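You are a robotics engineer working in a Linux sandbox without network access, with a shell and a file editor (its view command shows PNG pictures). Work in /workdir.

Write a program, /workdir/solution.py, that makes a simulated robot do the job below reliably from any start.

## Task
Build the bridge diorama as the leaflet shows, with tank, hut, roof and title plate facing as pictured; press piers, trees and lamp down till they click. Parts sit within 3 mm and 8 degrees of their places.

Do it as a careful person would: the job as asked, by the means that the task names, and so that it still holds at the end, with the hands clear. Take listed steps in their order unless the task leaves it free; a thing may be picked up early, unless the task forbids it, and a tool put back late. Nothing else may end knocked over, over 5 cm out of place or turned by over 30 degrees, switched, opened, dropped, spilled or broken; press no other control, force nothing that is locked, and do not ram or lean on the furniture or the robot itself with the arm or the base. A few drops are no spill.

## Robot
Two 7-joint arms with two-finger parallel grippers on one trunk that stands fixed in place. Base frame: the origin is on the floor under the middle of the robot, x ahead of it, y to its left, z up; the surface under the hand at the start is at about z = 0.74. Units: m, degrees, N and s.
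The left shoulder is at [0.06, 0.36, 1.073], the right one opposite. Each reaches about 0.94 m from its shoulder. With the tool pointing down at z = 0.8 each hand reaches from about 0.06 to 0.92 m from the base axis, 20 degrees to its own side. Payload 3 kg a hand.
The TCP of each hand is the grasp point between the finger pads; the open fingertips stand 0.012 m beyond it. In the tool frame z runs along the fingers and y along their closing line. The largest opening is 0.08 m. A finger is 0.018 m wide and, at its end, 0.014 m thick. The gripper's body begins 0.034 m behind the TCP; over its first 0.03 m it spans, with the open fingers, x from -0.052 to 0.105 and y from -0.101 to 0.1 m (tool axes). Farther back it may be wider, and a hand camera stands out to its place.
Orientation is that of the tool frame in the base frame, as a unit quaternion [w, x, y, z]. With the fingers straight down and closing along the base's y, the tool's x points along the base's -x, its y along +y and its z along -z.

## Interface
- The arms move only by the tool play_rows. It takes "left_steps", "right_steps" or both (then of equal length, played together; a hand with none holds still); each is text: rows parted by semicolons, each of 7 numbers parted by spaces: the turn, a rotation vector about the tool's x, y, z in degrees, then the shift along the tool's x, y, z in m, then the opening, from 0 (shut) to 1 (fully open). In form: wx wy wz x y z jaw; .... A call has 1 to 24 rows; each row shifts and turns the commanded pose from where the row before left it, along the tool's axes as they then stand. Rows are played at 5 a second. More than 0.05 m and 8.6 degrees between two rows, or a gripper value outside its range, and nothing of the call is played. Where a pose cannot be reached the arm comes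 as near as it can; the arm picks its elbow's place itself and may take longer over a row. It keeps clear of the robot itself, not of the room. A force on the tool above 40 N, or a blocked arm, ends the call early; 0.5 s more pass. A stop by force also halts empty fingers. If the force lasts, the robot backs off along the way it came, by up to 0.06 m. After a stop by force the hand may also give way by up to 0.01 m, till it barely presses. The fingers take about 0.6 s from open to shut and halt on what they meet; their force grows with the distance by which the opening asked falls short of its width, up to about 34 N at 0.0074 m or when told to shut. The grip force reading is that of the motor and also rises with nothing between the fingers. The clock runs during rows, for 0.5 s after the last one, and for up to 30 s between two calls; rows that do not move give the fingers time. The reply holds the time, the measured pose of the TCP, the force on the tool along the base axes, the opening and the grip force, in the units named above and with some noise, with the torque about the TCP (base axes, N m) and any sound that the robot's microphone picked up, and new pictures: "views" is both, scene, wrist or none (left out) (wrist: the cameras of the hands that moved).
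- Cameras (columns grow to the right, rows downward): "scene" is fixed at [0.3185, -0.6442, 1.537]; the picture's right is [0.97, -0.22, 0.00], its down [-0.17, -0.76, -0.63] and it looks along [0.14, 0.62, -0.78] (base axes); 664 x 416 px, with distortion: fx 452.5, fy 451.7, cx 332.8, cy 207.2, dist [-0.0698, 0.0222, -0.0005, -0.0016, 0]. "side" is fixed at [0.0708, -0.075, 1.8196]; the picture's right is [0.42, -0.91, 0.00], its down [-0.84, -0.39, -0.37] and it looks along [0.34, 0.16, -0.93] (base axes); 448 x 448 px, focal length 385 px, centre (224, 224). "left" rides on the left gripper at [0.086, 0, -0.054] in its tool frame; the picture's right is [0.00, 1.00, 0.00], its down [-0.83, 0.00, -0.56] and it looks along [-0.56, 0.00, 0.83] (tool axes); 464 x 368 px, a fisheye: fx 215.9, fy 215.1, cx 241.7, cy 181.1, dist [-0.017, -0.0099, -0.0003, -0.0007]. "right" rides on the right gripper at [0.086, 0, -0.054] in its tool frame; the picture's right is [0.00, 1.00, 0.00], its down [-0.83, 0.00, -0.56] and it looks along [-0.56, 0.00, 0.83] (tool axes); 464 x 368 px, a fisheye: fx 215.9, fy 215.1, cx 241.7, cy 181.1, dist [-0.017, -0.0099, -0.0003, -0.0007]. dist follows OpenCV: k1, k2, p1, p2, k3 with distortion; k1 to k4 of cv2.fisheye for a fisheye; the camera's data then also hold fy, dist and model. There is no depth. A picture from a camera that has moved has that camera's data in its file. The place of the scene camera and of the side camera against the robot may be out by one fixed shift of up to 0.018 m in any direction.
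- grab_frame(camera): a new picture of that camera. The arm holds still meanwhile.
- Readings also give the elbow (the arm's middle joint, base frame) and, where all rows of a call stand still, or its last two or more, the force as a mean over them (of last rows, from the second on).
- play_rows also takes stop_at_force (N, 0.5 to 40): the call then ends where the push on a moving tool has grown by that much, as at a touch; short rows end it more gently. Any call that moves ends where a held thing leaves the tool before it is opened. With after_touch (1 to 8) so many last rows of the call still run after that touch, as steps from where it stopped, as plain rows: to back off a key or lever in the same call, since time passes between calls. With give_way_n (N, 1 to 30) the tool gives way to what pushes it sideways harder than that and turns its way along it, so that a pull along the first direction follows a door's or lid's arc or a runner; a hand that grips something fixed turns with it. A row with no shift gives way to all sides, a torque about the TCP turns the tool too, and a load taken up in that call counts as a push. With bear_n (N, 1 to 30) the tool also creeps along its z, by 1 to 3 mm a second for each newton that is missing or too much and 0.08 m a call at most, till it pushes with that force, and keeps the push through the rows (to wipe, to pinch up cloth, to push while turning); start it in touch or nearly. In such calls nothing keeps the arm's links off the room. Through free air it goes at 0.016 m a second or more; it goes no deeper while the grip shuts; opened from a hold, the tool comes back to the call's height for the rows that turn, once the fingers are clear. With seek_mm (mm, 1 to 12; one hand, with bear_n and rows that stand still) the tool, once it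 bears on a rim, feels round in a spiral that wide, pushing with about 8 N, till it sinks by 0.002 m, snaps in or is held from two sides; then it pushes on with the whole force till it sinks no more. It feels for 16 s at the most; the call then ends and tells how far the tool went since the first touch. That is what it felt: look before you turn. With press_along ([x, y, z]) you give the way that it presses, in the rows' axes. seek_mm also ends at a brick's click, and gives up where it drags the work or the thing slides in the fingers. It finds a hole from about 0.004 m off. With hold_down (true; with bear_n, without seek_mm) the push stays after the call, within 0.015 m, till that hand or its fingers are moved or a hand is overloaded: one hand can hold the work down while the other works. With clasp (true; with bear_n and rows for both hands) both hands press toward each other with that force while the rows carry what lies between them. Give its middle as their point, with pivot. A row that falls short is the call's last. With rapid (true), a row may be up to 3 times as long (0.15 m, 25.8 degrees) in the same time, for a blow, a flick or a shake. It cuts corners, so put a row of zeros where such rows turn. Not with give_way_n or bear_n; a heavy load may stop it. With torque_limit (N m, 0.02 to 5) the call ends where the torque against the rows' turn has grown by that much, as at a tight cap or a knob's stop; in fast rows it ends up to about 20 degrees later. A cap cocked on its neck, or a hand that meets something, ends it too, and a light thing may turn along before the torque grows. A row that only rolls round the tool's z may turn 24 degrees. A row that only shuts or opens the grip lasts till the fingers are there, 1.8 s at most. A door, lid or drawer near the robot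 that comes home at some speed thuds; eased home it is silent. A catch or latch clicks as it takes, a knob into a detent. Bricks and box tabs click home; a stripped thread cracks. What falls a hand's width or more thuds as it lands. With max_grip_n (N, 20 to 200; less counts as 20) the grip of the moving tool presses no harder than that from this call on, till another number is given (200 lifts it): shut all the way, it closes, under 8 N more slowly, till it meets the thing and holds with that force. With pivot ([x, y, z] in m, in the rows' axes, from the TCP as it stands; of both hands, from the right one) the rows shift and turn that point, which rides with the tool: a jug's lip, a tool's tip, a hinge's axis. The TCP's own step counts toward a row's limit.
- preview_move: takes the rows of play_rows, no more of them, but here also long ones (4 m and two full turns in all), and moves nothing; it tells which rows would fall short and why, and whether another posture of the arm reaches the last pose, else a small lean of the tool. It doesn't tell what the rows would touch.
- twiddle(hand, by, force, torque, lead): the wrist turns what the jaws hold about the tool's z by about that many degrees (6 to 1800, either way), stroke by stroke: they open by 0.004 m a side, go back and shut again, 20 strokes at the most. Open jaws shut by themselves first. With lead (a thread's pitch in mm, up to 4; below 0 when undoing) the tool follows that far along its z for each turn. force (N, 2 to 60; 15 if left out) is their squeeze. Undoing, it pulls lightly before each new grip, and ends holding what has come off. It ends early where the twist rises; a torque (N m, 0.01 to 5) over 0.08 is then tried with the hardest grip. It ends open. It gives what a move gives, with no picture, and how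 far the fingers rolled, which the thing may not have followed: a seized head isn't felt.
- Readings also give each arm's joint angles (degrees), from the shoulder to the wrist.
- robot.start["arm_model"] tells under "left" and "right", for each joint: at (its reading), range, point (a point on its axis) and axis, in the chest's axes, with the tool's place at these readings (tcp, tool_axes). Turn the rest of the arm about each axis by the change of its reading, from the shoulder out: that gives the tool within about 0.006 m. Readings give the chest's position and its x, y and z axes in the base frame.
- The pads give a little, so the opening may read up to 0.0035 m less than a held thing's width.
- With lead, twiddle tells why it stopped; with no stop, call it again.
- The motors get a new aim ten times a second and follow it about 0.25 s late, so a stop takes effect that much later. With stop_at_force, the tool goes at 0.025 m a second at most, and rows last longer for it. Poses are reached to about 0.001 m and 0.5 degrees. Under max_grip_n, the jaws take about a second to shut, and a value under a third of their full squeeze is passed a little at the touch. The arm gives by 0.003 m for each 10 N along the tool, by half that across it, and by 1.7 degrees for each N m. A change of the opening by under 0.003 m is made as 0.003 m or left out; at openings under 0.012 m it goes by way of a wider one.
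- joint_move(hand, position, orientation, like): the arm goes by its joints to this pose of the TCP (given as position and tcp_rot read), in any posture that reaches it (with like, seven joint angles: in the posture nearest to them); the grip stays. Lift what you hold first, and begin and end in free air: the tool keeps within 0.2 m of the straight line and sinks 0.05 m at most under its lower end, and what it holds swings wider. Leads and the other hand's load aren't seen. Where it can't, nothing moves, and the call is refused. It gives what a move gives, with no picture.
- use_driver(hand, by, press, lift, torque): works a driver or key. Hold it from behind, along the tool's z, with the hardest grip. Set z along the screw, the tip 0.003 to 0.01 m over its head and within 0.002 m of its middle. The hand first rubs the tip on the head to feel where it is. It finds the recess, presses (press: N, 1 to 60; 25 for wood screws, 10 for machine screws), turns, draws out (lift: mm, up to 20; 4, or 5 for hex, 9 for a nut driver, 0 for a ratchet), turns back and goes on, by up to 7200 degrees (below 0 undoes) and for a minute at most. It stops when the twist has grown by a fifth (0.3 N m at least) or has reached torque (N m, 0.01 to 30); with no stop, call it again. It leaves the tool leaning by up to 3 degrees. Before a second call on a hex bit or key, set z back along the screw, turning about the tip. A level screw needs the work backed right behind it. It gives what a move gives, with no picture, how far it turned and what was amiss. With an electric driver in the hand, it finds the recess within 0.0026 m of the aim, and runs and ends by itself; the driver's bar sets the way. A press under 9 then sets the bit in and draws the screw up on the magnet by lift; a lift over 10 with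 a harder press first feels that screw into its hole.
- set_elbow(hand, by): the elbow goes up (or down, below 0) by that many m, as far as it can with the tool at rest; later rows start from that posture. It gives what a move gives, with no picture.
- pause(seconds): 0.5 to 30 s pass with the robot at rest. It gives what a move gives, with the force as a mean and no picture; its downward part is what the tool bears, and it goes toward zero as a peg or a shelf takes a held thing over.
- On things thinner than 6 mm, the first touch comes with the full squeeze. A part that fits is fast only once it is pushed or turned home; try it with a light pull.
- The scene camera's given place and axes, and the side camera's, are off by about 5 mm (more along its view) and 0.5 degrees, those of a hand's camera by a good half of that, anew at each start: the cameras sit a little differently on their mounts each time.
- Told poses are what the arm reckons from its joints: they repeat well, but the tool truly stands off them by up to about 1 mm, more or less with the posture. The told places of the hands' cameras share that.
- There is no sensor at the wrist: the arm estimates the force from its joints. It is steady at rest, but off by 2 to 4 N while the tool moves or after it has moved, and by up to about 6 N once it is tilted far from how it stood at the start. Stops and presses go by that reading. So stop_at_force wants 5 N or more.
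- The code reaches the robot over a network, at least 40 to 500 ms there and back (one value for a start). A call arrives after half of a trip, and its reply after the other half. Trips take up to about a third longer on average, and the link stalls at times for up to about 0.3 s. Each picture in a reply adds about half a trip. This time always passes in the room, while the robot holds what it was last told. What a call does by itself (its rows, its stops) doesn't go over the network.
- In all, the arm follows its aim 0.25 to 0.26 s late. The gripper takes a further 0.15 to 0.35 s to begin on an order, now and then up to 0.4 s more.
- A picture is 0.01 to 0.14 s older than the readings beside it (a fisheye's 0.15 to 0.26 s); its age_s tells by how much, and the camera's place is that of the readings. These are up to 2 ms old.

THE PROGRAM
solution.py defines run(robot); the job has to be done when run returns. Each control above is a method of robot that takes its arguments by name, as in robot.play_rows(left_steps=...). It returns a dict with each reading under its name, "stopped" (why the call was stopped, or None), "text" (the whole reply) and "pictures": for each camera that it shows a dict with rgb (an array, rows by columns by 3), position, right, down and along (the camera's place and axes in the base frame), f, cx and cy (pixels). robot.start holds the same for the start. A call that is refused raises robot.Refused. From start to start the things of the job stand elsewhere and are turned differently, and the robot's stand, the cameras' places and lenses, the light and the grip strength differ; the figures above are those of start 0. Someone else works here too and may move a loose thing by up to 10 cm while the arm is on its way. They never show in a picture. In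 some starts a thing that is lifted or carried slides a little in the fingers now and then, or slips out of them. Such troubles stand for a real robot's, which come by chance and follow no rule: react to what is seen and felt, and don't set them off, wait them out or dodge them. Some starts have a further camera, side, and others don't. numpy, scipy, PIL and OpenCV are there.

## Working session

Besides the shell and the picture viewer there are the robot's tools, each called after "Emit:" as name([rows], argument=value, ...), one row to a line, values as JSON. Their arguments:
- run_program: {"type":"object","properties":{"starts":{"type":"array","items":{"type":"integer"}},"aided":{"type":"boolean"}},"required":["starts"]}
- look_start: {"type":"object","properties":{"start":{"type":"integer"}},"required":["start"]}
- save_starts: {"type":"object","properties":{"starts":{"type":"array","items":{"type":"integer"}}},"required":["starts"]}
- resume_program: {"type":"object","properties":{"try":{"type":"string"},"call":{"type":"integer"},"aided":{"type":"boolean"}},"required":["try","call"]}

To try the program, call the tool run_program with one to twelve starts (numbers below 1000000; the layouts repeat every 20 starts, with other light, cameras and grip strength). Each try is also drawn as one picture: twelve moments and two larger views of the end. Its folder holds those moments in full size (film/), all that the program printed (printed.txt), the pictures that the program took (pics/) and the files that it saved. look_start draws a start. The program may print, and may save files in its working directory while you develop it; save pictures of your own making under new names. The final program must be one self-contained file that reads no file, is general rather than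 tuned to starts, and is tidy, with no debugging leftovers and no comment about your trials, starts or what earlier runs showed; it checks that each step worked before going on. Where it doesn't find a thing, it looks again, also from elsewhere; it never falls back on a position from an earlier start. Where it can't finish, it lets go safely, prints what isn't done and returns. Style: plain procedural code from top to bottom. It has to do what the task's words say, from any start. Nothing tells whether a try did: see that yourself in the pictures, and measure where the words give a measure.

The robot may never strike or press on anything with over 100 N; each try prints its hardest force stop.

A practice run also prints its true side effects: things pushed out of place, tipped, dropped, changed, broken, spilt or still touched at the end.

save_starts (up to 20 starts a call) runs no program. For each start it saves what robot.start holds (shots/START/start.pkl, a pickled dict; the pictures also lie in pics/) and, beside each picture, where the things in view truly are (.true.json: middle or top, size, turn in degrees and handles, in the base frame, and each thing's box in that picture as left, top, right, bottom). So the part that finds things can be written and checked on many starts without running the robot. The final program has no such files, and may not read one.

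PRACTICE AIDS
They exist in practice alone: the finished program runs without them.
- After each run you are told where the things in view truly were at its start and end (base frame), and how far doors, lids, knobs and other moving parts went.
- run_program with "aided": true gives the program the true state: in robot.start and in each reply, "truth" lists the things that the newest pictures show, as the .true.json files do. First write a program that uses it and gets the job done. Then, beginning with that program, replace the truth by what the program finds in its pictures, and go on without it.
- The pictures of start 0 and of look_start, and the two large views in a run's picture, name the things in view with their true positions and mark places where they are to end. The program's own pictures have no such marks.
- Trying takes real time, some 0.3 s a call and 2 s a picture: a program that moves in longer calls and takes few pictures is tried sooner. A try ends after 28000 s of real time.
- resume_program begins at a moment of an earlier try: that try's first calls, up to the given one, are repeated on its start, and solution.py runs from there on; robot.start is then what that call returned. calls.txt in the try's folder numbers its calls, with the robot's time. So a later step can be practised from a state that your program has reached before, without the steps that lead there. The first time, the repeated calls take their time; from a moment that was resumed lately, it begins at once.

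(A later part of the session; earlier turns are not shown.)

View /workdir/tmp/a.png

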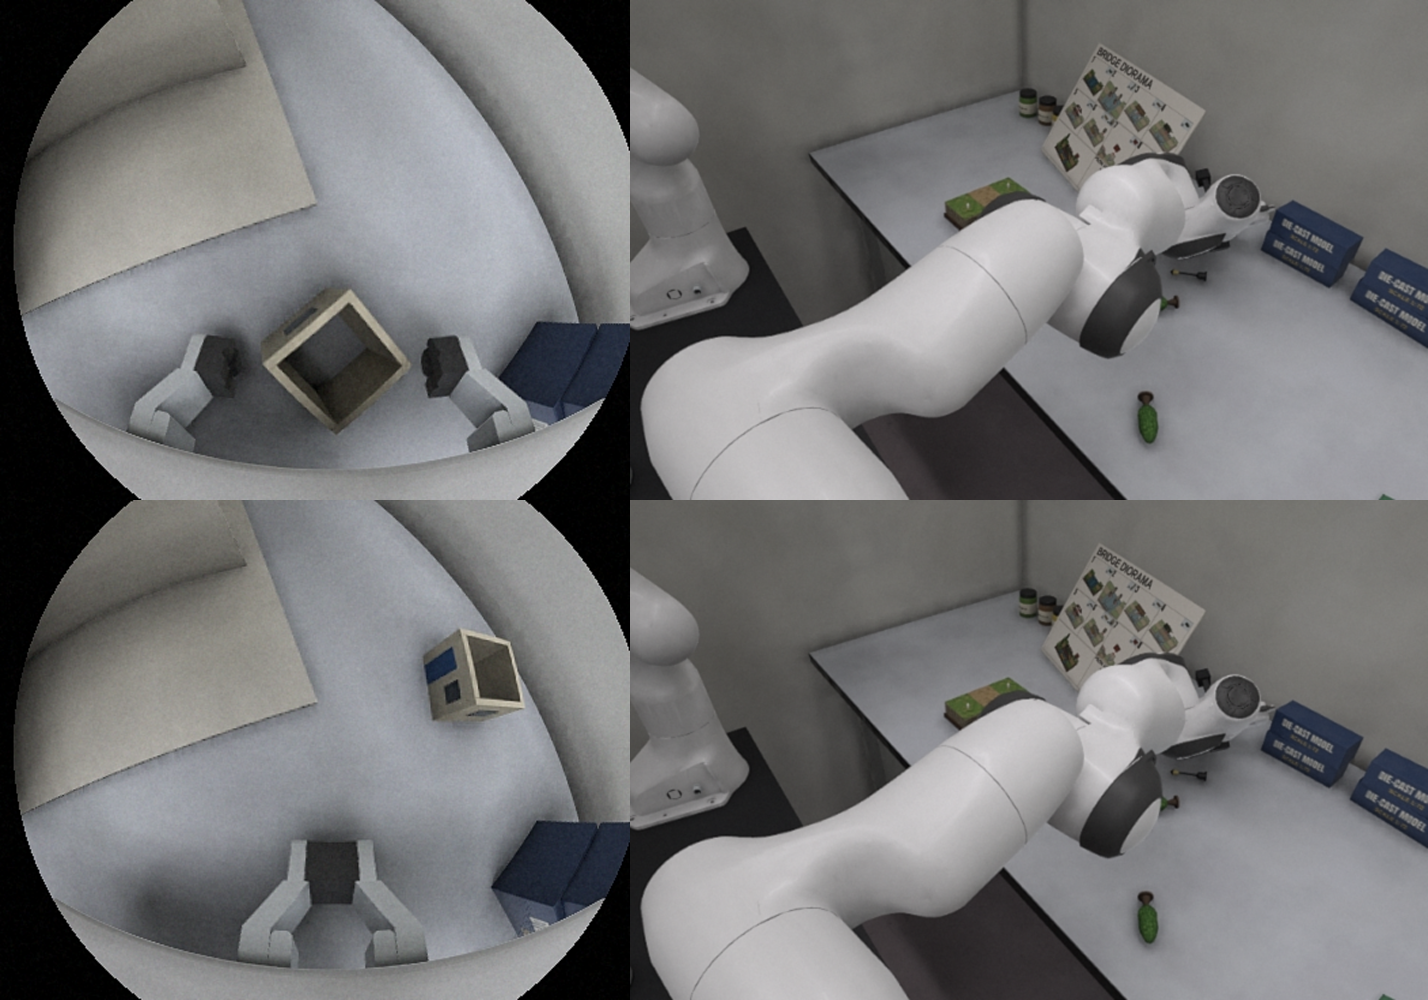

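```bash
cd /workdir; export OMP_NUM_THREADS=1 OPENBLAS_NUM_THREADS=1; for r in 016_start5 022_start45 028_start65 032_start85; do echo == $r; grep -n -i "hut" runs/$r/log.txt | head -8 | cut -c1-220; done; cat dev/debug.py; cat dev/off.py | head -30; cat src/45_look.py
```

```text
== 016_start5
1:[53 87s p16] survey cpu 48 ['base', 'leaflet', 'deck', 'tank', 'roof', 'truss', 'truss', 'plate', 'tree', 'tree', 'hut', 'pier', 'pier', 'lamp'] {'left': array([ 0.3, -2.3, -1.6]), 'right': array([ 5.2, -0.7,  3.4])}
89:[250 450s p48] PLAN hut cpu 5.6: lay r 2.0 w56.6601101615135 tilt44 at [ 911.9 -137.3] gcost 4.5 > r 0.1 w56.6601101615135 tilt44 at [ 445.7 -140. ]
90:[255 466s p49]   spot hut True cpu 0.8 est-true [ 1.  -1.7 -0. ] yaw -0.6 tilt 0.0/0
94:[268 489s p50] PLAN hut cpu 0.6: insert r 0.1 w36 tilt0 at [ 445.7 -140. ] gcost 0.0 > r 0.2 w36 tilt0 at [663.9 -20.5]
95:[272 495s p51]   spot hut True cpu 0.8 est-true [ 0.2 -0.5 -0. ] yaw -0.4 tilt 0.0/0
98:[272 495s p51] PLAN hut cpu 0.6: insert r 0.1 w36 tilt0 at [ 427.2 -146.6] gcost 0.0 > r 0.2 w36 tilt0 at [663.9 -20.5]
99:[276 501s p52]   spot hut True cpu 0.7 est-true [-0.3 -0.5 -0. ] yaw -0.7 tilt 0.0/0
105:[288 523s p54]     TAP hut height 0.2 F [ 0.  -1.8  5.5] TRUE off base-axes [0.  0.1 0.5] tap-axes [-0.0 -0.0] yaw 0.0 tilt 0
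== 022_start45
1:[65 82s p20] survey cpu 54 ['base', 'leaflet', 'deck', 'tank', 'roof', 'truss', 'truss', 'plate', 'tree', 'tree', 'pier', 'pier', 'hut', 'lamp'] {'left': array([3.5, 1.7, 0.7]), 'right': array([ 1.7,  1.8, -1. ])}
5:[72 124s p21]     shut left gap 26.0
10:[88 148s p23]     shut left gap 14.6
15:[105 176s p25]     shut left gap 19.2
26:[131 216s p28]     shut left gap 14.6
31:[149 244s p30]     shut left gap 19.2
41:[172 279s p33]     shut left gap 55.1
55:[199 320s p39]     shut right gap 49.4
== 028_start65
2:[71 107s p20] survey cpu 61 ['base', 'leaflet', 'deck', 'tank', 'roof', 'truss', 'truss', 'plate', 'tree', 'tree', 'pier', 'pier', 'hut', 'lamp'] {'left': array([-0.9, -1.9, -0.4]), 'right': array([-0.1,  1.9,  2.7])}
6:[81 158s p21]     shut left gap 14.7
11:[99 187s p23]     shut left gap 19.5
22:[126 233s p26]     shut left gap 14.7
27:[145 266s p28]     shut left gap 19.5
37:[169 308s p31]     shut left gap 55.5
54:[200 359s p38]     shut right gap 49.5
66:[223 400s p42]     shut left gap 4.3
== 032_start85
2:[71 94s p20] survey cpu 72 ['base', 'leaflet', 'deck', 'tank', 'roof', 'truss', 'truss', 'plate', 'tree', 'tree', 'pier', 'pier', 'hut', 'lamp'] {'left': array([0.1, 1.6, 4.8]), 'right': array([ 0. ,  1.5, -3.9])}
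6:[81 142s p21]     shut left gap 14.9
9:[85 148s p21]     shut left gap 0.0
16:[108 190s p26]     shut left gap 14.9
26:[135 230s p30]     shut left gap 19.2
37:[160 271s p33]     shut left gap 14.9
42:[179 300s p35]     shut left gap 19.2
44:[183 306s p35]     shut left gap 0.0

# ================================================================ DEBUG (development only)
import pickle as _pk, time as _tm, traceback as _tb, copy as _cp
np.set_printoptions(precision=1, suppress=True, linewidth=200)
_D = Record(n=0, truth=[], now=[], log=[], depth=0, calls=0)
def _kind(x):
    n = x['name'].split()[-1]; n = {'model': 'tank'}.get(n, n)
    if x['name'] == 'diorama leaflet': return 'leaflet'
    return n if n in SHAPES and n != 'leaflet' else None
def _err(t):
    c = [x for x in _D.truth if _kind(x) == t.kind]
    if not c: return '(no truth)'
    m = middle_of(t); x = min(c, key=lambda x: np.linalg.norm(np.array(x['centre']) - m))
    tilt = math.degrees(math.acos(np.clip(t.pose[2, 2], -1, 1)))
    yaw = math.degrees(math.atan2(t.pose[1, 0], t.pose[0, 0])); n = 360 / SYMMETRY.get(t.kind, 1)
    dy = f"yaw {(yaw - x['yaw'] + n / 2) % n - n / 2:.1f}" if tilt < 45 and n > 40 else ''
    return f"est-true {(m - x['centre']) / MM} {dy} tilt {tilt:.1f}/{x['tilt']}"
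def _seat(t):
    c = [x for x in _D.truth if _kind(x) == t.kind]; b = [x for x in _D.truth if _kind(x) == 'base']
    if not c or not b: return ''
    x = min(c, key=lambda x: np.linalg.norm(np.array(x['centre']) - middle_of(t))); b = b[0]
    p = apply(inv(on_table(*b['centre'][:2], b['yaw'])), x['centre']) / MM
    return f"TRUE on base {p[:2]} foot {(x['foot_top_z'][0] - TABLE) / MM:.1f} mid {p[2]:.1f} yaw {(x['yaw'] - b['yaw'] + 180) % 360 - 180:.1f} tilt {x['tilt']}"
_F = open('log.txt', 'w')
_print = print
def print(*a):
    _print(*a, file=_F, flush=True); _print(*a) if not str(a[0]).startswith('[') else None
def _say(*a): print(f"[{_D.calls} {world.reading['time']:.0f}s p{_D.n}]", *a)
class _Spy:
    def __init__(s, r): s.r = r; s.start = r.start; s.Refused = r.Refused
    def __getattr__(s, name):
        def call(**k):
            _D.calls += 1
            try: r = getattr(s.r, name)(**k)
            except s.Refused as e: _say('  REFUSED', name, e); raise
            t = r.get('truth', []); _D.now = t['things'] if isinstance(t, dict) else t
            if name == 'grab_frame':
                t = r.get('truth', []); _D.truth = t['things'] if isinstance(t, dict) else t; _D.n += 1
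                p = dict(r['pictures'][k['camera']]); p['rgb'] = cv2.imencode('.png', p['rgb'])[1]
                _D.log.append(dict(hand=k['camera'], pic=p, truth=_D.truth, call=_D.calls, stack=[f.name for f in _tb.extract_stack()][-7:-2],
                                   reading={a: b for a, b in world.reading.items() if a not in ('pictures', 'text', 'truth', 'arm_model')},
                                   things=[_cp.deepcopy(vars(t)) for t in world.things]))
            if (r.get('stopped') and 'as much as was asked' not in r['stopped']) or r.get('heard', 'snap') != 'snap': _say('  ', name, 'stopped:', r.get('stopped'), 'heard:', r.get('heard'))
            if getattr(world, 'leaflet', None) and name != 'grab_frame':
                for h in HANDS:
                    if not arms[h].parked:
                        c, rad = arm_balls(h, np.radians(r[h + '_joint angles'])[None]); d = outside(SHAPES['leaflet'], apply(inv(world.leaflet.pose), c[0, :12])).min(1) - rad[:12]
                        if d.min() < 0.004: _say('  CLOSE to leaflet', name, h, d.argmin(), round(d.min() / MM, 1))
            if 'seek_mm' in k: _say('  SEEK', r['text'].split('chest axes')[-1][-260:].replace('\n', ' '))
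            return r
        return call
def _wrap(name, after):
    f = globals()[name]
    def g(*a, **k):
        t = _tm.process_time(); r = f(*a, **k); after(r, _tm.process_time() - t, *a, **k); return r
    globals()[name] = g
def _vis(v): return f"{v.hand[0]} {v.cost:.1f}" + (f" w{v.grasp.width} tilt{math.degrees(math.acos(min(1, -(v.pose @ v.grasp.pose)[2, 2]))):.0f} at {v.pose[:2, 3] / MM}" if hasattr(v, 'pose') else ' held')
def _sv(r, t):
    _say(f'survey cpu {t:.0f}', [x.kind for x in world.things], {h: ((inv(arms[h].told_mount) @ arms[h].mount)[:3, 3] / MM) for h in HANDS})
_wrap('survey', _sv)
_wrap('plan_move', lambda r, t, p, g: _say(f'PLAN {p.kind} cpu {t:.1f}:', r[0], *([_vis(r[1]), f'gcost {r[1].grasp.cost:.1f} sag {r[1].grasp.sag:.0f}', '>', _vis(r[2]) if r[0] != 'pass' else ''] if r[0] else [])))
_wrap('spot_again', lambda r, t, p, v: _say(f'  spot {p.kind} {r} cpu {t:.1f}', _err(p)))
_wrap('settle_facing', lambda r, t, p, v: _say(f'  facing {r}', _err(p)) if p.kind in LOOKALIKES else None)
_wrap('pick', lambda r, t, p, v: _say(f'  pick {r} gap {gap(v.hand):.1f}'))
_wrap('look_at_load', lambda v, t, p: _say(f'  load gap {v.gap:.1f} slid {(p.pose[:3, 3] - (v.tool @ inv(p.grasp.pose))[:3, 3]) / MM}', _err(p)))
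_wrap('follow_base', lambda r, t, v: _say('    base', _err(world.base)))
def _tap(r, t, p, s):
    c = [x for x in _D.now if _kind(x) == p.kind]; b = [x for x in _D.now if _kind(x) == 'base']; o = ''
    if c and b:
        x = min(c, key=lambda x: np.linalg.norm(np.array(x['centre']) - apply(world.base.pose @ s, SHAPES[p.kind].middle))); b = b[0]
        B = on_table(*b['centre'][:2], b['yaw']); e = (apply(inv(B), x['centre']) - apply(s, SHAPES[p.kind].middle)) / MM
        ty = unit(tool_pose(p.hand)[:3, 1] * (1, 1, 0)); w = B[:3, :3] @ e
        o = f"TRUE off base-axes {e} tap-axes [{w @ np.cross(ty, (0, 0, 1)):.1f} {w @ ty:.1f}] yaw {(x['yaw'] - b['yaw'] + 45) % 90 - 45:.1f} tilt {x['tilt']}"
    _say(f'    TAP {p.kind} height {r:.1f} F', np.array(world.reading[p.hand + '_contact_force']), o)
_wrap('height_over', _tap)
_wrap('press', lambda r, t, h, u: _say(f'    press {r} F {push(h) - u:.1f} (unloaded {u})'))
_wrap('sits_right', lambda r, t, p, v: _say(f'  SITS {p.kind} {r}', _err(p), _seat(p)))
_wrap('is_seated', lambda r, t, p, h, doubtful: _say(f'  SEATED {p.kind} {r}', _seat(p)))
_wrap('examine', lambda r, t, p, at: _say(f'  examined {p.kind} {r} cpu {t:.0f} at {at[:2] / MM}', _err(p)))
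_wrap('hand_over', lambda r, t, p, v: _say(f'  handed over, gap {gap(p.hand):.1f}'))
_wrap('set_jaws', lambda r, t, h, mm: _say(f'    shut {h} gap {gap(h):.1f}') if mm == 0 else None)
_run = run
def run(robot):
    try: _run(_Spy(robot))
    except Exception: print(_tb.format_exc())
    _say('END cpu', round(_tm.process_time()))
    _pk.dump(dict(log=_D.log, start={k: v for k, v in robot.start.items() if k != 'pictures'}, pics=robot.start['pictures'],
                  arms={h: dict(mount=arms[h].mount, white=getattr(arms[h], 'white', None)) for h in HANDS},
                  world={k: getattr(world, k, None) for k in ('front', 'back', 'left', 'right', 'clutter')}, final=[vars(t) for t in world.things]), open('dbg.pkl', 'wb'))
_wrap('calibrate_on_base', lambda r, t, v: _say(f'  calibrated {r}', _err(world.base)))
_wrap('look_for', lambda r, t, k, v: _say(f'  look_for {k}', _err(r) if r else None))
_recover = recover
def recover(t):
    if not isinstance(t, Trouble): print('EXC ' + _tb.format_exc())
    _recover(t)
_wrap('gets_boxed_in', lambda r, t, p: _say(f'  BOXED {p.kind}') if r else None)
# offline harness: exec sources, load dataset views
import sys,glob; sys.path[:0]=['/workdir','/workdir/tmp','/workdir/dev']
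for f in sorted(glob.glob('/workdir/src/*.py')): exec(compile(open(f).read(),f,'exec'))
from ds import load,things as tthings,named
from mont import mont
import pickle,time
np.set_printoptions(precision=2,suppress=True,linewidth=200)
KIND={'diorama base':'base','bridge pier':'pier','bridge deck':'deck','bridge truss':'truss','forest green model':'tank','title plate':'plate','model tree':'tree'}
def kind_of(x):
    n=x['name'].split()[-1]; n={'model':'tank'}.get(n,n)
    if x['name']=='diorama leaflet': return 'leaflet'
    return n if n in SHAPES and n!='leaflet' else None
def true_thing(x):
    k=kind_of(x); c=np.array(x['centre'])
    if x['tilt']>45:
        T=frame(c)@turn('z',x['yaw']+180)@turn('y',x['tilt'])@frame(-SHAPES[k].middle)
        if k=='pier': T[2,3]=TABLE+.010
        if k=='tree': T[2,3]=TABLE+.013
    else: T=on_table(c[0],c[1],x['yaw'])
    return Record(kind=k,name=k,pose=T,hand=None,truth=x)
def true_things(e): return [true_thing(x) for x in tthings(e) if kind_of(x) in SHAPES]
def open_start(s):
    d=load(s); set_up(Record(start=dict(d['start'],pictures=d['pics']))); vs=[]
    for e in d['log']:
        world.reading=e['reading']; v=make_view(e['hand'],e['pic']); v.tag=e['tag']; v.e=e; vs.append(v)
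    return vs
def crop(v,tgt,half,n=400):
    p=camera(v)[:3,3]; d=np.array(tgt)-p; L=np.linalg.norm(d); d/=L
    r=unit(np.cross(d,camera(v)[:3,1]*-1)); u=np.cross(d,r)
    g=(np.arange(n)-n/2+.5)/(n/2)*half

# ---------------------------------------------------------------- looking

SWEEP_HEIGHT = 1.06
SWEEP = [(0.42, 0.42, 30), (0.7, 0.42, 10), (0.7, 0.1, 10), (0.42, 0.1, 30)]
# Bearing, slants and distance of the views by which the cameras are calibrated.
BASE_VIEWS = [(60, (15, 26, 35), 0.25), (120, (35, 45), 0.17), (160, (15, 26, 35), 0.25),
              (200, (35, 45), 0.15), (240, (15, 26, 35), 0.25), (300, (26, 40), 0.2)]
# Qualities of a fit at which a thing counts as seen.
SEEN_FROM_AFAR, SEEN_FROM_NEAR, SEEN_WELL = 0.34, 0.38, 0.58


def snapshot(hand):
    play(hand, [np.zeros(6)])
    view = make_view(hand, world.robot.grab_frame(camera=hand)["pictures"][hand])
    load = arms[hand].load
    if load:
        load.pose = view.tool @ inv(load.held)
    return view


def look_from(hands, poses):
    """A picture from the easiest of these tool poses, or None if none can be reached."""
    tree, choices = cKDTree(obstacles()), []
    for hand in hands if poses else []:
        q, cost = postures(hand, poses)
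        cost = cost + 0.5 * np.abs(q - arms[hand].q).max(1) + 1.5 * arms[hand].parked
        free = np.isfinite(cost) & (arm_clearance(hand, q, tree, True) > 0.015)
        choices += [(cost[i], hand, q[i], poses[i]) for i in np.flatnonzero(free)]
    for _, hand, q, pose in sorted(choices, key=lambda choice: choice[0])[:4]:
        if route(hand, q):
            travel(hand, q, pose)
            return snapshot(hand)
    return None


def look_at(point, bearings, slants, distance, hands=HANDS):
    """A picture of a point from one of these bearings and slants, past the leaflet."""
    poses = []
    for bearing, slant, tilt in product(bearings, slants, (26, 40)):
        axes = turn("z", bearing + 180) @ turn("y", tilt - slant) @ DOWN
        toward_eye = apply(turn("z", bearing) @ turn("y", slant), (0, 0, 1))
        line = apply(inv(world.leaflet.pose), point + np.outer(np.linspace(0, distance, 12), toward_eye))
        if outside(SHAPES["leaflet"], line).min() > 0.01:
            poses.append(frame(point + distance * toward_eye - apply(axes, arms["left"].mount[:3, 3])) @ axes)
    return look_from(hands, poses)


def sweep(offset=0):
    """Pictures of the whole table from above, by both hands."""
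    views = [look_from([hand], [frame((x - offset, (y + offset) * SIDE[hand], SWEEP_HEIGHT + extra))
                                @ turn("y", pitch) @ DOWN for extra in (0, 0.05)])
             for hand in HANDS for x, y, pitch in SWEEP]
    return [view for view in views if view]


def find(kind, views, *where):
    """Adds a thing of this kind to the known ones if the views show one that is not known yet."""
    thing = Record(kind=kind, name=len(world.things), hand=None, seat=None, lost=False, examined=False,
                   misses=0, handled=False, clicked=False, tumbled=False, sure=False)
    ranked = search(thing, views, *where)
    if ranked and ranked[0][0] > SEEN_FROM_AFAR * (0.75 if kind == "truss" else 1):
        thing.pose = ranked[0][1]
        world.things.append(thing)
        return thing
    return None


def look_for(kind, views):
    """Finds one more part of a kind, if need be by closer pictures of its likeliest places."""
    part = find(kind, views)
    for place in [] if part else likely_places(Record(kind=kind, name=None), views)[:3]:
        part = part or find(kind, all_round(place, [], 3, 0.24), place, 0.1)
    return part


def calibrate_on_base(views):
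    """Adds near views of the base and calibrates the cameras on them; False if the base was moved meanwhile."""
    base = world.base
    near = [look_at(middle_of(base), (bearing - 20, bearing, bearing + 20), slants, distance, [hand])
            for hand, (bearing, slants, distance) in product(HANDS[::-1], BASE_VIEWS)]
    near = [view for view in near if view]
    views += near
    calibrate(base, views)
    base.pose = rank(base, both_ways(base.pose), near)[0][1]
    calibrate(base, views)
    fits = [rank(base, [base.pose], [view])[0] for view in near]
    return all(quality > SEEN_FROM_AFAR and apart(pose, base.pose)[0] < 4 for quality, pose in fits)


def survey():
    """Finds the table, the base, the leaflet and the parts, and calibrates the cameras on the base."""
    world.back, world.left, world.base, world.leaflet = 1.3, 0.64, None, None
    world.clutter = level_grid(0.55, 1.3, ARMS_RIGHT, 0.8, 0.02, SWEEP_HEIGHT - 0.055).reshape(-1, 3)
    for hand in HANDS:
        glide(hand, frame((0, 0, max(0, SWEEP_HEIGHT - arms[hand].aim[2, 3]))) @ arms[hand].aim)
    views, offsets = [], [0, -0.1, 0.08]
    while offsets and not world.leaflet:
        views += sweep(offsets.pop(0))
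        balance_white(views)
        measure_table(views)
        world.base = world.base or find("base", views)
        world.leaflet = world.base and find("leaflet", views, middle_of(world.base), 0.55)
    if not world.leaflet:
        raise Trouble("the base and its leaflet are not to be seen")
    map_clutter(views)
    for tries_left in (2, 1, 0):
        if calibrate_on_base(views) or not tries_left:
            break
        for arm in arms.values():
            arm.mount = arm.told_mount
        views = sweep()
        world.base.pose = next((pose for _, pose in search(world.base, views)), world.base.pose)
        map_clutter(views)
    missing = sorted((kind for kind, *_ in STEPS), key=list(LOOKS).index)
    while True:
        missing = [kind for kind in missing if not find(kind, views)]
        if not missing or not offsets:
            break
        views += sweep(offsets.pop(0))
    for kind in missing:
        look_for(kind, views)
    map_clutter(views)


def place_base(pose):
    """Gives the base a pose; what sits on it goes along."""
    world.base.pose = pose
    for part in world.things:
        if part.seat is not None:
            part.pose = pose @ part.seat


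def follow_base(views):
    """Fits the base afresh, as the arm sees it from here; if one view alone shows it moved, it counts as lost."""
    base, before = world.base, world.base.pose
    quality, pose = rank(base, [before], views)[0]
    if quality < SEEN_WELL:
        rivals = [found for _, found in search(base, views, middle_of(base))[:1]]
        rivals += [before @ shift(*axis * step) for axis in np.eye(2) for step in range(-42, 43, 12)]
        for rival in rivals:
            place_base(min(both_ways(rival), key=lambda way: apart(way, before)[1]))
            rival_quality, rival = rank(base, [base.pose], views)[0]
            if rival_quality > quality + 0.04:
                quality, pose = rival_quality, rival
    seen, moved = quality > SEEN_FROM_AFAR, max(apart(before, pose)) > 8
    base.lost = not seen or (moved and len(views) == 1)
    place_base(pose if seen else before)
    if moved or not seen:
        for part in loose_parts():
            part.lost = part.lost or (not part.hand and room_round(part, part.pose) < 5 * MM)
        raise Trouble("the base has been moved")


def spot_again(part, views):
    """Finds a part at its last place or, unless that was examined, near by; tells whether the views show it."""
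    def merit(fit):
        return fit[0] - 0.004 * min(10, mismatch(part.kind, fit[1], part.pose))

    quality, pose = max(rank(part, nudged(part.pose), views), key=merit)
    skin = SHAPES[part.kind].skin
    last_place = cKDTree(apply(pose, skin))
    for _, rival in [] if part.examined else search(part, views, middle_of(part), 0.16)[:3]:
        overlaps = last_place.query(apply(rival, skin))[0].min() < 3 * MM
        if mismatch(part.kind, rival, pose) > 5 and (overlaps or quality < SEEN_FROM_NEAR + 0.1):
            quality, pose = max([(quality, pose)] + rank(part, nudged(rival), views), key=merit)
    if quality > SEEN_FROM_NEAR:
        part.sure = part.sure and mismatch(part.kind, pose, part.pose) < 10
        part.pose = pose
    return quality > SEEN_FROM_NEAR


def check_neighbours(part, view):
    """Follows the base and the loose parts near by that are no longer where they were."""
    if in_sight(world.base, view) > 0.4 and agreement(world.base, [view]) < 0.5:
        follow_base([view])
    for thing in loose_parts():
        if (thing is not part and not thing.lost and np.linalg.norm(middle_of(thing) - view.tool[:3, 3]) < 0.22
                and in_sight(thing, view) > 0.8 and agreement(thing, [view]) < 0.4):
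            spot_again(thing, [view])


def look_round(point, views, slants, distance):
    """Adds a picture of a point from a side that the views have not had yet."""
    taken = [unit((camera(view)[:3, 3] - point)[:2]) for view in views]
    bearings = [bearing for bearing in range(0, 360, 20)
                if all(side @ turn("z", bearing)[:2, 0] < 0.5 for side in taken)]
    view = look_at(point, bearings, slants, distance)
    views += [view] if view else []
    return view


def all_round(point, views, count, distance):
    """The views, filled up to a number with pictures of a point from other sides."""
    while len(views) < count and look_round(point, views, (30, 42), distance):
        pass
    return views


def make_sure(part, views):
    """Adds views of a part from more sides until it is clear which way it faces."""
    near = views[:1]
    while not part.sure and not settle_facing(part, views) and len(near) < 4:
        if not look_round(middle_of(part), near, (50, 60), 0.16):
            break
        views.append(near[-1])
    part.sure = True


def examine(part, point):
    """Looks at a place from several sides; tells whether the part lies there, in whatever way."""
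    point = np.r_[point[:2], TABLE + 0.01]
    views = all_round(point, [], 4, 0.24)
    views += all_round(point, [], 3 - len(views), 0.33)
    if len(views) < 2:
        return False
    found = [(quality + FLAT_BONUS, pose) for quality, pose in search(part, views, point, 0.2)[:1]]
    found += search_fallen(part, views, point)
    found = [entry for entry in found if over_table(apply(entry[1], SHAPES[part.kind].middle))]
    quality, pose = max(found, key=lambda entry: entry[0], default=(0, None))
    if quality > SEEN_FROM_NEAR:
        part.pose, part.lost, part.examined = pose, False, True
        part.sure, part.tumbled = False, part.kind in TUMBLES
        make_sure(part, views)
    return quality > SEEN_FROM_NEAR


def hunt(part):
    """Looks for a part that is not where it was: there, on the base, then over the whole table."""
    if not (examine(part, middle_of(part)) or examine(part, middle_of(world.base))
            or any(examine(part, place) for place in likely_places(part, sweep())[:4])):
        raise Trouble(f"a {part.kind} is not to be seen")


def look_over():
    """Pictures of the diorama from all sides."""
    views = all_round(middle_of(world.base), [], 4, 0.24)
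    follow_base(views)
    return views


def clearly_turned(part, views):
    """Whether the views show a part clearly facing another way than it should."""
    guess = Record(**vars(part))
    return settle_facing(guess, views) and mismatch(part.kind, guess.pose, part.pose) > 45


def sits_right(part, views):
    """Measures whether a part is at its seat and faces as it should."""
    as_seated = rank(part, [part.pose], views, IN_SEAT)[0][0]
    quality, pose = rank(part, nudged(part.pose), views, ANY_WAY)[0]
    middle = frame(SHAPES[part.kind].middle)
    distance, angle = apart(part.pose @ middle, pose @ middle)
    elsewhere = quality > as_seated + 0.04 and (distance > 2.3 or angle > 6)
    return as_seated > 0.3 and not elsewhere and not clearly_turned(part, views)


def inspect(part, views):
    """Judges a fitted part by near pictures from several sides; one that does not sit right counts as lost."""
    follow_base(all_round(middle_of(part), views, 3, 0.18))
    if not sits_right(part, views):
        part.seat, part.lost = None, True
    return not part.lost


def is_seated(part, hand, doubtful):
    """Checks a part that a hand has just left: by one picture, and in doubt from more sides."""
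    views = [snapshot(hand)]
    follow_base(views)
    quality, pose = rank(part, nudged(part.pose), views)[0]
    if (not doubtful and quality > SEEN_FROM_NEAR and mismatch(part.kind, pose, part.pose) < 1.5
            and not clearly_turned(part, views)):
        return True
    return inspect(part, views)
```

```bash
cd /workdir; cat src/20_models.py; grep -h "plan.* aside\|plan.* drag" runs/0[23]*/log.txt runs/04*/log.txt | cut -c1-200 | head -50
```

```text
# ---------------------------------------------------------------- the kit

# Warmth, greenness and log brightness against the table; spread of hue and of brightness.
COLOURS = {
    "table": (0.0, 0.0, 0.0, 0.0, 0.25),
    "plinth": (0.115, -0.017, -1.4, 0.008, 0.3),
    "soil": (0.093, 0.017, -1.0, 0.006, 0.3),
    "water": (-0.185, 0.046, -0.6, 0.008, 0.35),
    "grass": (0.126, 0.152, -0.55, 0.012, 0.3),
    "road": (0.155, 0.022, -0.35, 0.002, 0.3),
    "stone": (0.042, 0.01, -0.45, 0.002, 0.45),
    "lug": (0.042, 0.01, -0.7, 0.002, 0.45),
    "peg": (0.045, 0.02, -0.2, 0.012, 0.4),
    "wood": (0.198, 0.004, -0.65, 0.003, 0.35),
    "steel": (0.3, -0.112, -1.0, 0.004, 0.35),
    "olive": (0.089, 0.076, -1.05, 0.015, 0.35),
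    "barrel": (0.07, 0.062, -0.65, 0.008, 0.3),
    "brass": (0.335, 0.072, -0.65, 0.006, 0.4),
    "wall": (0.067, 0.017, -0.65, 0.003, 0.55),
    "door": (-0.2, -0.021, -1.3, 0.006, 0.35),
    "glass": (-0.035, 0.003, -1.4, 0.008, 0.3),
    "tile": (0.33, -0.12, -0.8, 0.004, 0.35),
    "iron": (-0.005, 0.0, -1.35, 0.003, 0.22),
    "glow": (0.13, 0.035, -0.2, 0.006, 0.3),
    "bark": (0.128, -0.006, -1.35, 0.005, 0.35),
    "leaves": (0.077, 0.204, -1.0, 0.008, 0.35),
    "paper": (0.025, 0.01, -0.2, 0.005, 0.3),
    "ink": (0.06, 0.05, -1.1, 0.08, 0.2),
    "robot": (0.004, 0.006, -0.8, 0.003, 0.6),
}
MATERIALS = list(COLOURS)
PALETTE = np.array(list(COLOURS.values()), np.float32)
BOTH = (-1, 1)
PEGS = [(102, -46), (-108, -56), (-122, 58)]


def fence(material, x, y, half_x, half_y, wall, z0, z1):
    """Four walls round a rectangle."""
    return ([(material, box(x + s * half_x, x + s * (half_x + wall), y - half_y - wall, y + half_y + wall, z0, z1))
             for s in BOTH] +
            [(material, box(x - half_x - wall, x + half_x + wall, y + s * half_y, y + s * (half_y + wall), z0, z1))
             for s in BOTH])


def strut(x0, x1):
    return prism("y", -2, 2, [(x0 - 1.5, 5), (x0 + 1.5, 5), (x1 + 1.5, 31), (x1 - 1.5, 31)])


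def printed(outline):
    """A picture on the leaflet's leaning face, given across it and up it."""
    return "ink", [(u, v / 2 - 96.5 - proud, v * 0.866) for u, v in outline for proud in (-1, 0.3)]


SOLIDS = {
    "leaflet": [("paper", prism("x", -210, 210, [(-96.5, 0), (56.5, 265), (60, 265), (96.5, 0)])),
                printed([(38, 10), (165, 10), (165, 78), (38, 78)]),
                printed([(-160, 30), (-67, 11), (-45, 43), (-58, 55), (-139, 71)])],
    "base": [("plinth", box(-162, 162, -88, 88, 2.7, 12)), ("plinth", box(-145, 145, -70, 70, 0, 2.7)),
             ("water", box(-76.8, 76.8, -84, 84, 12, 12.7)), ("stone", box(105.7, 134.3, 42.7, 71.3, 42, 47))]
    + [("grass on soil", box(76.8 * s, 158 * s, 27.8 * t, 84 * t, 12, 42)) for s in BOTH for t in BOTH]
    + [("road on soil", box(76.8 * s, 158 * s, -27.8, 27.8, 12, 42)) for s in BOTH]
    + fence("stone", -40, 0, 10.7, 44.8, 2.7, 12, 18.8) + fence("stone", 40, 0, 10.7, 44.8, 2.7, 12, 18.8)
    + fence("plinth", 0, -72, 38.3, 7.3, 2.9, 12, 18.7)
    + [("peg", lathe([(3, 42), (3, 49), (2, 51)], x, y, 8)) for x, y in PEGS],
    "pier": [("stone", box(-10, 10, -44, 44, 0, 20))]
    + [("lug", box(-10, 10, a * s, b * s, 20, 26)) for s in BOTH for a, b in ((28.6, 31.6), (40.6, 44))],
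    "deck": [("wood", box(-75, 75, -28, 28, 0, 8))] + [("wood", box(-75, 75, 25.3 * s, 28 * s, 8, 10.6)) for s in BOTH],
    "truss": [("steel", box(-75, 75, -4, 4, 0, 7)), ("steel", box(-52, 52, -2.5, 2.5, 29.2, 33.7))]
    + [("steel", strut(a * s, b * s)) for s in BOTH for a, b in ((73.5, 49), (24.5, 49), (24.5, 0))],
    "tank": [("olive", [(x, y * s, z) for s in BOTH for x, y, z in (
                 (-55, 23.6, 0), (23.7, 23.6, 0), (-66.4, 25, 13.6), (-64.3, 25, 19), (29.6, 25, 15.6),
                 (16.6, 25, 19), (37, 17.5, 13.8))]),
             ("olive", [(x, y * s, z) for s in BOTH for x, y, z in (
                 (-38, 13.6, 18), (-23, 19.4, 18), (-5.5, 18, 18), (5, 5, 18),
                 (-34, 12.6, 32.2), (-21, 16.2, 32.2), (-3.4, 15.2, 32.2), (6, 5.4, 32.2))]),
             ("barrel", box(0, 67, -1.05, 1.05, 26.7, 28.8))],
    "plate": [("brass", prism("x", -38, 38, [(7, 0), (-7, 0), (-7, 6), (-2, 18.7), (7, 18.7)]))],
    "hut": fence("wall", 0, 0, 15, 15, 3, 0, 34)
    + [("door", box(-12, -1, -18.1, -17, 0, 26)), ("glass", box(4, 13, -18.1, -17, 14, 25))]
    + [("glass", box(17 * s, 18.1 * s, -7, 7, 14, 25)) for s in BOTH],
    "roof": [("tile", prism("x", -21, 21, [(-22.2, 7), (22.2, 7), (22.2, 10), (0, 23.2), (-22.2, 10)])),
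             ("wall", box(-14.5, 14.5, -14.5, 14.5, 0, 7))],
    "tree": [("bark", lathe([(12, 0), (12, 3)])), ("bark", lathe([(6.2, 3), (6.2, 10), (3.6, 14.5)], sides=8)),
             ("bark", lathe([(3.6, 14.5), (3.6, 21)], sides=8)),
             ("leaves", lathe([(8.3, 21), (13.2, 27), (14, 35), (14, 53), (11.9, 63), (8.7, 71), (2.4, 79)],
                              sides=12))],
    "lamp": [("iron", lathe([(10, 0), (10, 3)])), ("iron", lathe([(7, 3), (7, 15), (2.8, 19)], sides=12)),
             ("iron", lathe([(2.8, 19), (1.95, 52)], sides=8)), ("glow", lathe([(2.9, 52), (5.1, 62)], sides=12)),
             ("iron", lathe([(7.2, 62), (7.2, 62.6), (0.3, 67)], sides=12))],
    "finger": [("robot", box(-10.5, 10.5, -1, 16, -9, 13.5)), ("robot", box(-13, 13, 4, 28, -50, -6))],
}
SHAPES = {kind: make_shape(solids, {"leaflet": 10, "base": 5}.get(kind, 3)) for kind, solids in SOLIDS.items()}

# The materials that a thing is recognised by.
LOOKS = {"base": "grass road water soil", "leaflet": "ink", "deck": "wood", "tank": "olive barrel", "roof": "tile",
         "truss": "steel", "plate": "brass", "tree": "leaves bark", "pier": "stone lug",
         "hut": "wall door glass", "lamp": "iron glow"}
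FIXTURES = ("base", "leaflet")
UPRIGHT = np.eye(4)
# The ways that a thing usually rests on the table.
USUAL_RESTS = {"pier": [UPRIGHT, turn("y", 90)], "tree": [UPRIGHT, turn("y", 88)], "lamp": [UPRIGHT, turn("y", 92.7)]}
# Turns that leave a part the same, and those that leave it only nearly the same.
SYMMETRY = {"pier": 2, "deck": 2, "truss": 2, "roof": 2, "tree": 12, "lamp": 12}
LOOKALIKES = {"hut": [turn("z", 90), turn("z", 180), turn("z", 270)], "plate": [turn("z", 180)],
              "tank": [shift(-29) @ turn("z", 180)], "pier": [shift(z=20) @ turn("x", 180)]}
# Further turns about its middle that leave a part nearly the same, and may have happened if it fell.
TUMBLES = {"hut": [turn("x", 90), turn("x", 180), turn("x", 270), turn("y", 90), turn("y", 270)],
           "plate": [turn("x", angle) for angle in range(45, 360, 45)],
           "pier": [turn("y", 90)], "deck": [turn("x", 180)]}
# Plank joints and lettering: the edges (y, z) of the band that bears them and the strokes' places along x.
MARKS = {"deck": ((-18, 8), (18, 8), range(-63, 64, 6)),
         "plate": ((-5.6, 9.6), (-3.4, 15.1),
                   (-31.7, -29.2, -19, -18.5, -13.7, -11.5, -6.2, -1, 1.7, 8, 11.5, 16.7, 22.7, 25.7, 31.2))}

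# The leaflet's steps: each part with its place on the base (mm), facing as its model does.
STEPS = [("pier", -40, 0, 14), ("pier", 40, 0, 14), ("deck", 0, 0, 34), ("tank", 7, 0, 42),
         ("truss", 0, 36, 34), ("truss", 0, -36, 34), ("plate", 0, -72, 13.8), ("hut", 120, 57, 42),
         ("roof", 120, 57, 69), ("lamp", 102, -46, 42), ("tree", -108, -56, 42), ("tree", -122, 58, 42)]
CLICKING = ("pier", "tree", "lamp")
# Parts that bear the next one, which could not sit right without them.
BEARING = ("deck", "hut")
# Parts with which the diorama grows tall enough to stand in the hand's way.
TALL = ("tank", "hut")
```

```bash
cd /workdir; export OMP_NUM_THREADS=1 OPENBLAS_NUM_THREADS=1; for r in 022_start45 028_start65 032_start85; do echo == $r; grep -A3 "PLAN hut" runs/$r/log.txt | head -9 | cut -c1-170; done; echo; grep -A3 "PLAN.*: aside\|PLAN.*: drag" runs/0[234]*/log.txt | grep -v "^--\|spot\|facing" | sed 's/runs.//; s/.log.txt//' | sed -E 's/([0-9]\.[0-9])[0-9]+/\1/g' | cut -c1-150 | head -90
```

```text
== 022_start45
[293 457s p56] PLAN hut cpu 3.4: aside r 3.2 w56.66011016259785 tilt44 at [ 913.9 -134.7] gcost 4.9 > r 0.1 w56.66011016259785 tilt44 at [ 440.7 -140. ]
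[298 467s p57]   spot hut True cpu 1.2 est-true [0.9 0.3 0. ] yaw -0.1 tilt 0.0/0
[298 467s p57]   facing False est-true [0.9 0.3 0. ] yaw -0.1 tilt 0.0/0
[301 473s p57]     shut right gap 36.9
--
[329 528s p64] PLAN hut cpu 4.2: pass r 0.1 w34.00000000024303 tilt0 at [ 435.7 -162.5] gcost 0.2 > 
[333 550s p65]   spot hut True cpu 0.2 est-true [-1.  -0.1  1. ]  tilt 90.0/0
[336 555s p65]     shut right gap 35.9
[337 556s p65]   pick True gap 35.9
== 028_start65
[300 527s p55] PLAN hut cpu 4.0: aside r 3.0 w56.660110162974476 tilt44 at [ 913.6 -134.3] gcost 4.9 > r 0.1 w56.660110162974476 tilt44 at [ 440.7 -140. ]
[305 538s p56]   spot hut True cpu 1.2 est-true [-0.3 -0.3 -0. ] yaw -0.1 tilt 0.0/0
[305 538s p56]   facing False est-true [-0.3 -0.3 -0. ] yaw -0.1 tilt 0.0/0
[308 545s p56]     shut right gap 36.0
--
[333 594s p62] PLAN hut cpu 0.6: insert r 0.1 w36 tilt0 at [ 428.4 -144.7] gcost 0.0 > r 0.2 w36 tilt0 at [665.7 -18.9]
[339 614s p63]   spot hut True cpu 0.4 est-true [-0.4  0.1  0. ] yaw 0.4 tilt 0.0/0
[342 620s p63]     shut right gap 36.0
[343 622s p63]   pick True gap 36.0
== 032_start85
[944 1402s p228] PLAN hut cpu 4.5: aside r 3.2 w56.6601101621322 tilt44 at [ 913.6 -135. ] gcost 4.9 > r 0.2 w56.6601101621322 tilt44 at [ 545.7 -125. ]
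[949 1415s p229]   spot hut True cpu 1.4 est-true [ 0.2  0.1 -0. ] yaw -0.1 tilt 0.0/0
[949 1415s p229]   facing False est-true [ 0.2  0.1 -0. ] yaw -0.1 tilt 0.0/0
[952 1420s p229]    play_rows stopped: stopped in row 1 (right hand): the held thing left the tool; the commanded pose is now the measured one heard: None

022_start45:[293 457s p56] PLAN hut cpu 3.4: aside r 3.2 w56.6 tilt44 at [ 913.9 -134.7] gcost 4.9 > r 0.1 w56.6 tilt44 at [ 440.7 -140. ]
022_start45-[301 473s p57]     shut right gap 36.9
022_start46:[381 581s p71] PLAN tree cpu 4.4: aside r 0.4 w27.2 tilt14 at [ 575.2 -135.5] gcost 2.1 > r 0.1 w27.2 tilt2 at [ 466.3 -112.1]
022_start46-[389 596s p72]     shut right gap 25.2
022_start46-[390 597s p72]   pick True gap 25.2
022_start47:[418 708s p82] PLAN tree cpu 7.0: aside r 0.9 w27.2 tilt14 at [ 623.4 -101.9] gcost 2.1 > r 0.1 w27.2 tilt2 at [ 411.3 -142.1]
022_start47-[426 725s p83]     shut right gap 25.0
022_start47-[427 727s p83]   pick True gap 25.0
022_start51:[65 120s p20] PLAN pier cpu 2.4: aside l 2.3 w44.5 tilt42 at [264.  401.9] gcost 4.1 > l 0.3 w44.5 tilt42 at [430. -50.]
022_start51-[73 167s p21]     shut left gap 28.6
027_start52:[205 373s p38] PLAN tank cpu 3.0: aside r 0.2 w60.2 tilt22 at [ 787.3 -303.5] gcost 1.3 > r 0.0 w60.2 tilt22 at [ 492.7 -410. ]
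027_start52-[213 395s p39]     shut right gap 49.8
028_start65:[300 527s p55] PLAN hut cpu 4.0: aside r 3.0 w56.6 tilt44 at [ 913.6 -134.3] gcost 4.9 > r 0.1 w56.6 tilt44 at [ 440.7 -140. ]
028_start65-[308 545s p56]     shut right gap 36.0
028_start66:[407 631s p71] PLAN tree cpu 5.2: aside r 0.4 w27.2 tilt14 at [ 574.7 -135.8] gcost 2.1 > r 0.1 w27.2 tilt2 at [ 421.3 -112.1]
028_start66-[415 647s p72]     shut right gap 25.3
028_start66-[416 648s p72]   pick True gap 25.2
029_start67:[413 779s p74] PLAN tree cpu 8.7: aside r 0.9 w27.2 tilt14 at [ 623.2 -101.3] gcost 2.1 > r 0.1 w27.2 tilt2 at [ 411.3 -142.1]
029_start67-[422 802s p75]     shut right gap 25.2
029_start67-[423 804s p75]   pick True gap 25.2
029_start71:[71 120s p20] PLAN pier cpu 4.0: aside l 2.3 w44.5 tilt42 at [265.  401.3] gcost 4.1 > l 0.3 w44.5 tilt42 at [455. -50.]
029_start71-[80 166s p21]     shut left gap 28.6
029_start72:[215 409s p40] PLAN tank cpu 3.5: aside r 0.2 w60.2 tilt22 at [ 787.8 -303. ] gcost 1.3 > r 0.0 w60.2 tilt22 at [ 487.7 -410. ]
029_start72-[223 433s p41]     shut right gap 50.2
031_start73:[12 933s p4] PLAN tree cpu 16.1: drag r 1.2 w0 tilt0 at [347.7  69.6] gcost 1.0 > r 0.2 w0 tilt0 at [327.7  35. ]
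031_start73-[16 962s p4]     shut right gap 0.0
031_start73-[33 988s p8]   examined tree True cpu 5 at [365.4  23.2] est-true [0.4 0.6 0.5]  tilt 90.0/90
031_start73:[33 988s p8] PLAN tree cpu 12.5: aside l 3.0 w34.6 tilt26 at [336.9  52.8] gcost 3.3 > l 0.2 w34.6 tilt18 at [457.3 -54.8]
031_start73-[41 1019s p9]     shut left gap 25.6
031_start73-[42 1020s p9]   pick True gap 25.6
032_start80:[876 1541s p143] PLAN lamp cpu 25.6: aside l 1.4 w20.6 tilt22 at [511.3 142.5] gcost 1.9 > l 1.2 w20.6 tilt66 at [421.4 -65. ]
032_start80-[883 1580s p144]     shut left gap 19.6
032_start80-[884 1581s p144]   pick True gap 19.6
032_start81:[848 1554s p155] PLAN roof cpu 28.6: aside l 2.4 w54.2 tilt0 at [688.5  85.4] gcost 1.5 > l 0.3 w54.2 tilt0 at [ 442.7 -110. ]
032_start81-[856 1596s p156]     shut left gap 42.8
032_start81-[857 1598s p156]   pick True gap 42.8
032_start81:[1541 2709s p331] PLAN tree cpu 3.2: aside r 0.1 w27.0 tilt42 at [ 526.8 -181.5] gcost 0.4 > r 0.1 w27.0 tilt42 at [ 552.3 -174.8]
032_start81-[1550 2731s p332]     shut right gap 26.0
032_start81-[1551 2733s p332]   pick True gap 26.0
032_start83:[408 682s p71] PLAN tank cpu 11.0: aside r 0.5 w51.5 tilt14 at [ 514.4 -165.6] gcost 2.3 > r 0.0 w51.5 tilt14 at [ 488.  -365.3]
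032_start83-[415 711s p72]     shut right gap 52.4
032_start83-[416 712s p72]   pick True gap 52.4
032_start83:[1023 1717s p174] PLAN tree cpu 9.0: aside l 0.6 w34.7 tilt22 at [533.  154.7] gcost 1.5 > l 0.3 w34.7 tilt22 at [ 406.  -204.8]
032_start83-[1031 1743s p175]     shut left gap 25.4
032_start83-[1032 1745s p175]   pick True gap 25.4
032_start85:[944 1402s p228] PLAN hut cpu 4.5: aside r 3.2 w56.6 tilt44 at [ 913.6 -135. ] gcost 4.9 > r 0.2 w56.6 tilt44 at [ 545.7 -125. ]
032_start85-[952 1420s p229]    play_rows stopped: stopped in row 1 (right hand): the held thing left the tool; the commanded pose is now the measured
033_start86:[561 892s p99] PLAN tree cpu 5.0: aside r 0.4 w27.2 tilt14 at [ 575.1 -136.3] gcost 2.1 > r 0.1 w27.2 tilt2 at [ 471.3 -112.1]
033_start86-[569 907s p100]     shut right gap 25.2
033_start86-[570 909s p100]   pick True gap 25.2
033_start87:[438 768s p82] PLAN tree cpu 7.8: aside r 0.9 w27.2 tilt14 at [ 622.5 -100.4] gcost 2.1 > r 0.1 w27.2 tilt2 at [ 401.3 -127.1]
033_start87-[446 786s p83]     shut right gap 25.5
033_start87-[447 788s p83]   pick True gap 25.5
033_start91:[71 101s p20] PLAN pier cpu 4.3: aside l 2.3 w44.5 tilt42 at [264.5 401.3] gcost 4.1 > l 0.3 w44.5 tilt42 at [455. -50.]
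033_start91-[80 146s p21]     shut left gap 28.4
033_start92:[205 381s p38] PLAN tank cpu 3.4: aside r 0.2 w60.2 tilt22 at [ 787.7 -302.3] gcost 1.3 > r 0.0 w60.2 tilt22 at [ 487.7 -410. ]
033_start92-[213 404s p39]     shut right gap 49.2
039_start116:[383 591s p68] PLAN tree cpu 9.1: aside r 0.4 w34.5 tilt26 at [540.1 -59.8] gcost 3.1 sag 0 > r 0.1 w34.5 tilt29 at [ 411.  -195.2]
039_start116-[391 614s p69]     shut right gap 25.3
039_start116-[392 616s p69]   pick True gap 25.3
041_start13:[413 666s p75] PLAN truss cpu 21.1: drag l 0.1 w0 tilt0 at [501.2 349.6] gcost -0.3 sag 0 > l 0.1 w0 tilt0 at [508.2 389. ]
041_start13-[416 698s p75]     shut left gap 0.0
041_start13-[435 725s p79]   examined truss True cpu 6 at [513.1 405.1] est-true [-0.4  0.4  0.4]  tilt 93.2/93
041_start13-[435 725s p79] PLAN truss cpu 3.9: None
041_start13:[435 725s p79] PLAN truss cpu 0.9: aside l 0.0 w5.0 tilt0 at [479.3 519.8] gcost 0.0 sag 0 > l 0.3 w5.0 tilt0 at [ 527. -170.]
041_start13-[443 748s p80]     shut left gap 0.0
041_start13-Setback: the fingers did not close on the truss.
041_start13:[458 769s p84] PLAN truss cpu 0.6: aside l 0.4 w33.8 tilt0 at [481.8 523. ] gcost 0.9 sag 0 > l 0.3 w33.8 tilt0 at [ 541.5 -161.6]
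041_start13-[466 791s p85]     shut left gap 33.3
041_start13-[467 792s p85]   pick True gap 33.3
041_start13:[482 811s p89] PLAN truss cpu 38.1: aside l 0.9 w14.0 tilt18 at [550.4  91.1] gcost 2.0 sag 0 > l 0.5 w14.0 tilt21 at [ 527. -170.]
041_start13-Setback: the truss is not where it was.
041_start13-[500 862s p94]   examined truss True cpu 6 at [549.5 101.2] est-true [ 0.3 -0.2  0.4]  tilt 93.2/93
041_start13:[500 862s p94] PLAN truss cpu 5.2: aside l 0.8 w42.6 tilt0 at [532.6  70.8] gcost 1.7 sag 0 > l 0.4 w42.6 tilt0 at [ 535.4 -155.4]
041_start13-[509 887s p95]     shut left gap 33.6
041_start13-[510 889s p95]   pick True gap 33.6
041_start13:[518 899s p96] PLAN truss cpu 7.2: drag l 2.7 w0 tilt0 at [514.9 378.3] gcost 1.7 sag 0 > l 1.6 w0 tilt0 at [507.9 417.7]
041_start13-[522 915s p96]     shut left gap 0.0
041_start13-[540 942s p100]   examined truss True cpu 5 at [512.6 433.8] est-true [-0.6  0.2  0.4]  tilt 93.2/93
041_start13-[540 942s p100] PLAN truss cpu 2.9: pass l 1.2 w34.0 tilt0 at [508. 417.] gcost 1.0 sag 0 > 
041_start13:[723 1223s p132] PLAN plate cpu 4.2: aside r 0.4 w76.2 tilt22 at [498.1 -39.9] gcost 1.8 sag 0 > r 0.1 w76.2 tilt22 at [ 444.8 -185. ]
041_start13-[730 1241s p133]     shut right gap 10.9
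041_start13-[731 1241s p133]    play_rows stopped: stopped in row 3 (right hand): the held thing left the tool; the commanded pose is now the measured
041_start14:[564 982s p99] PLAN truss cpu 5.1: aside l 0.2 w68.2 tilt0 at [609.4 242. ] gcost 3.9 sag 10 > l 0.4 w68.2 tilt0 at [431.5 331.6]
041_start14-[572 1006s p100]     shut left gap 33.5
041_start14-[573 1006s p100]    play_rows stopped: stopped in row 5 (left hand): the held thing left the tool; the commanded pose is now the measured 
041_start14:[602 1059s p105] PLAN truss cpu 0.9: aside r 0.0 held gcost 3.0 sag 72 > r 0.6 w34.0 tilt22 at [348.6 295.4]
041_start14-Setback: the right arm has no free way.
041_start14:[603 1062s p105] PLAN truss cpu 1.0: aside r 0.0 held gcost 3.0 sag 72 > r 0.8 w34.0 tilt22 at [348.6 295.4]
041_start14-Setback: the right arm has no free way.
```

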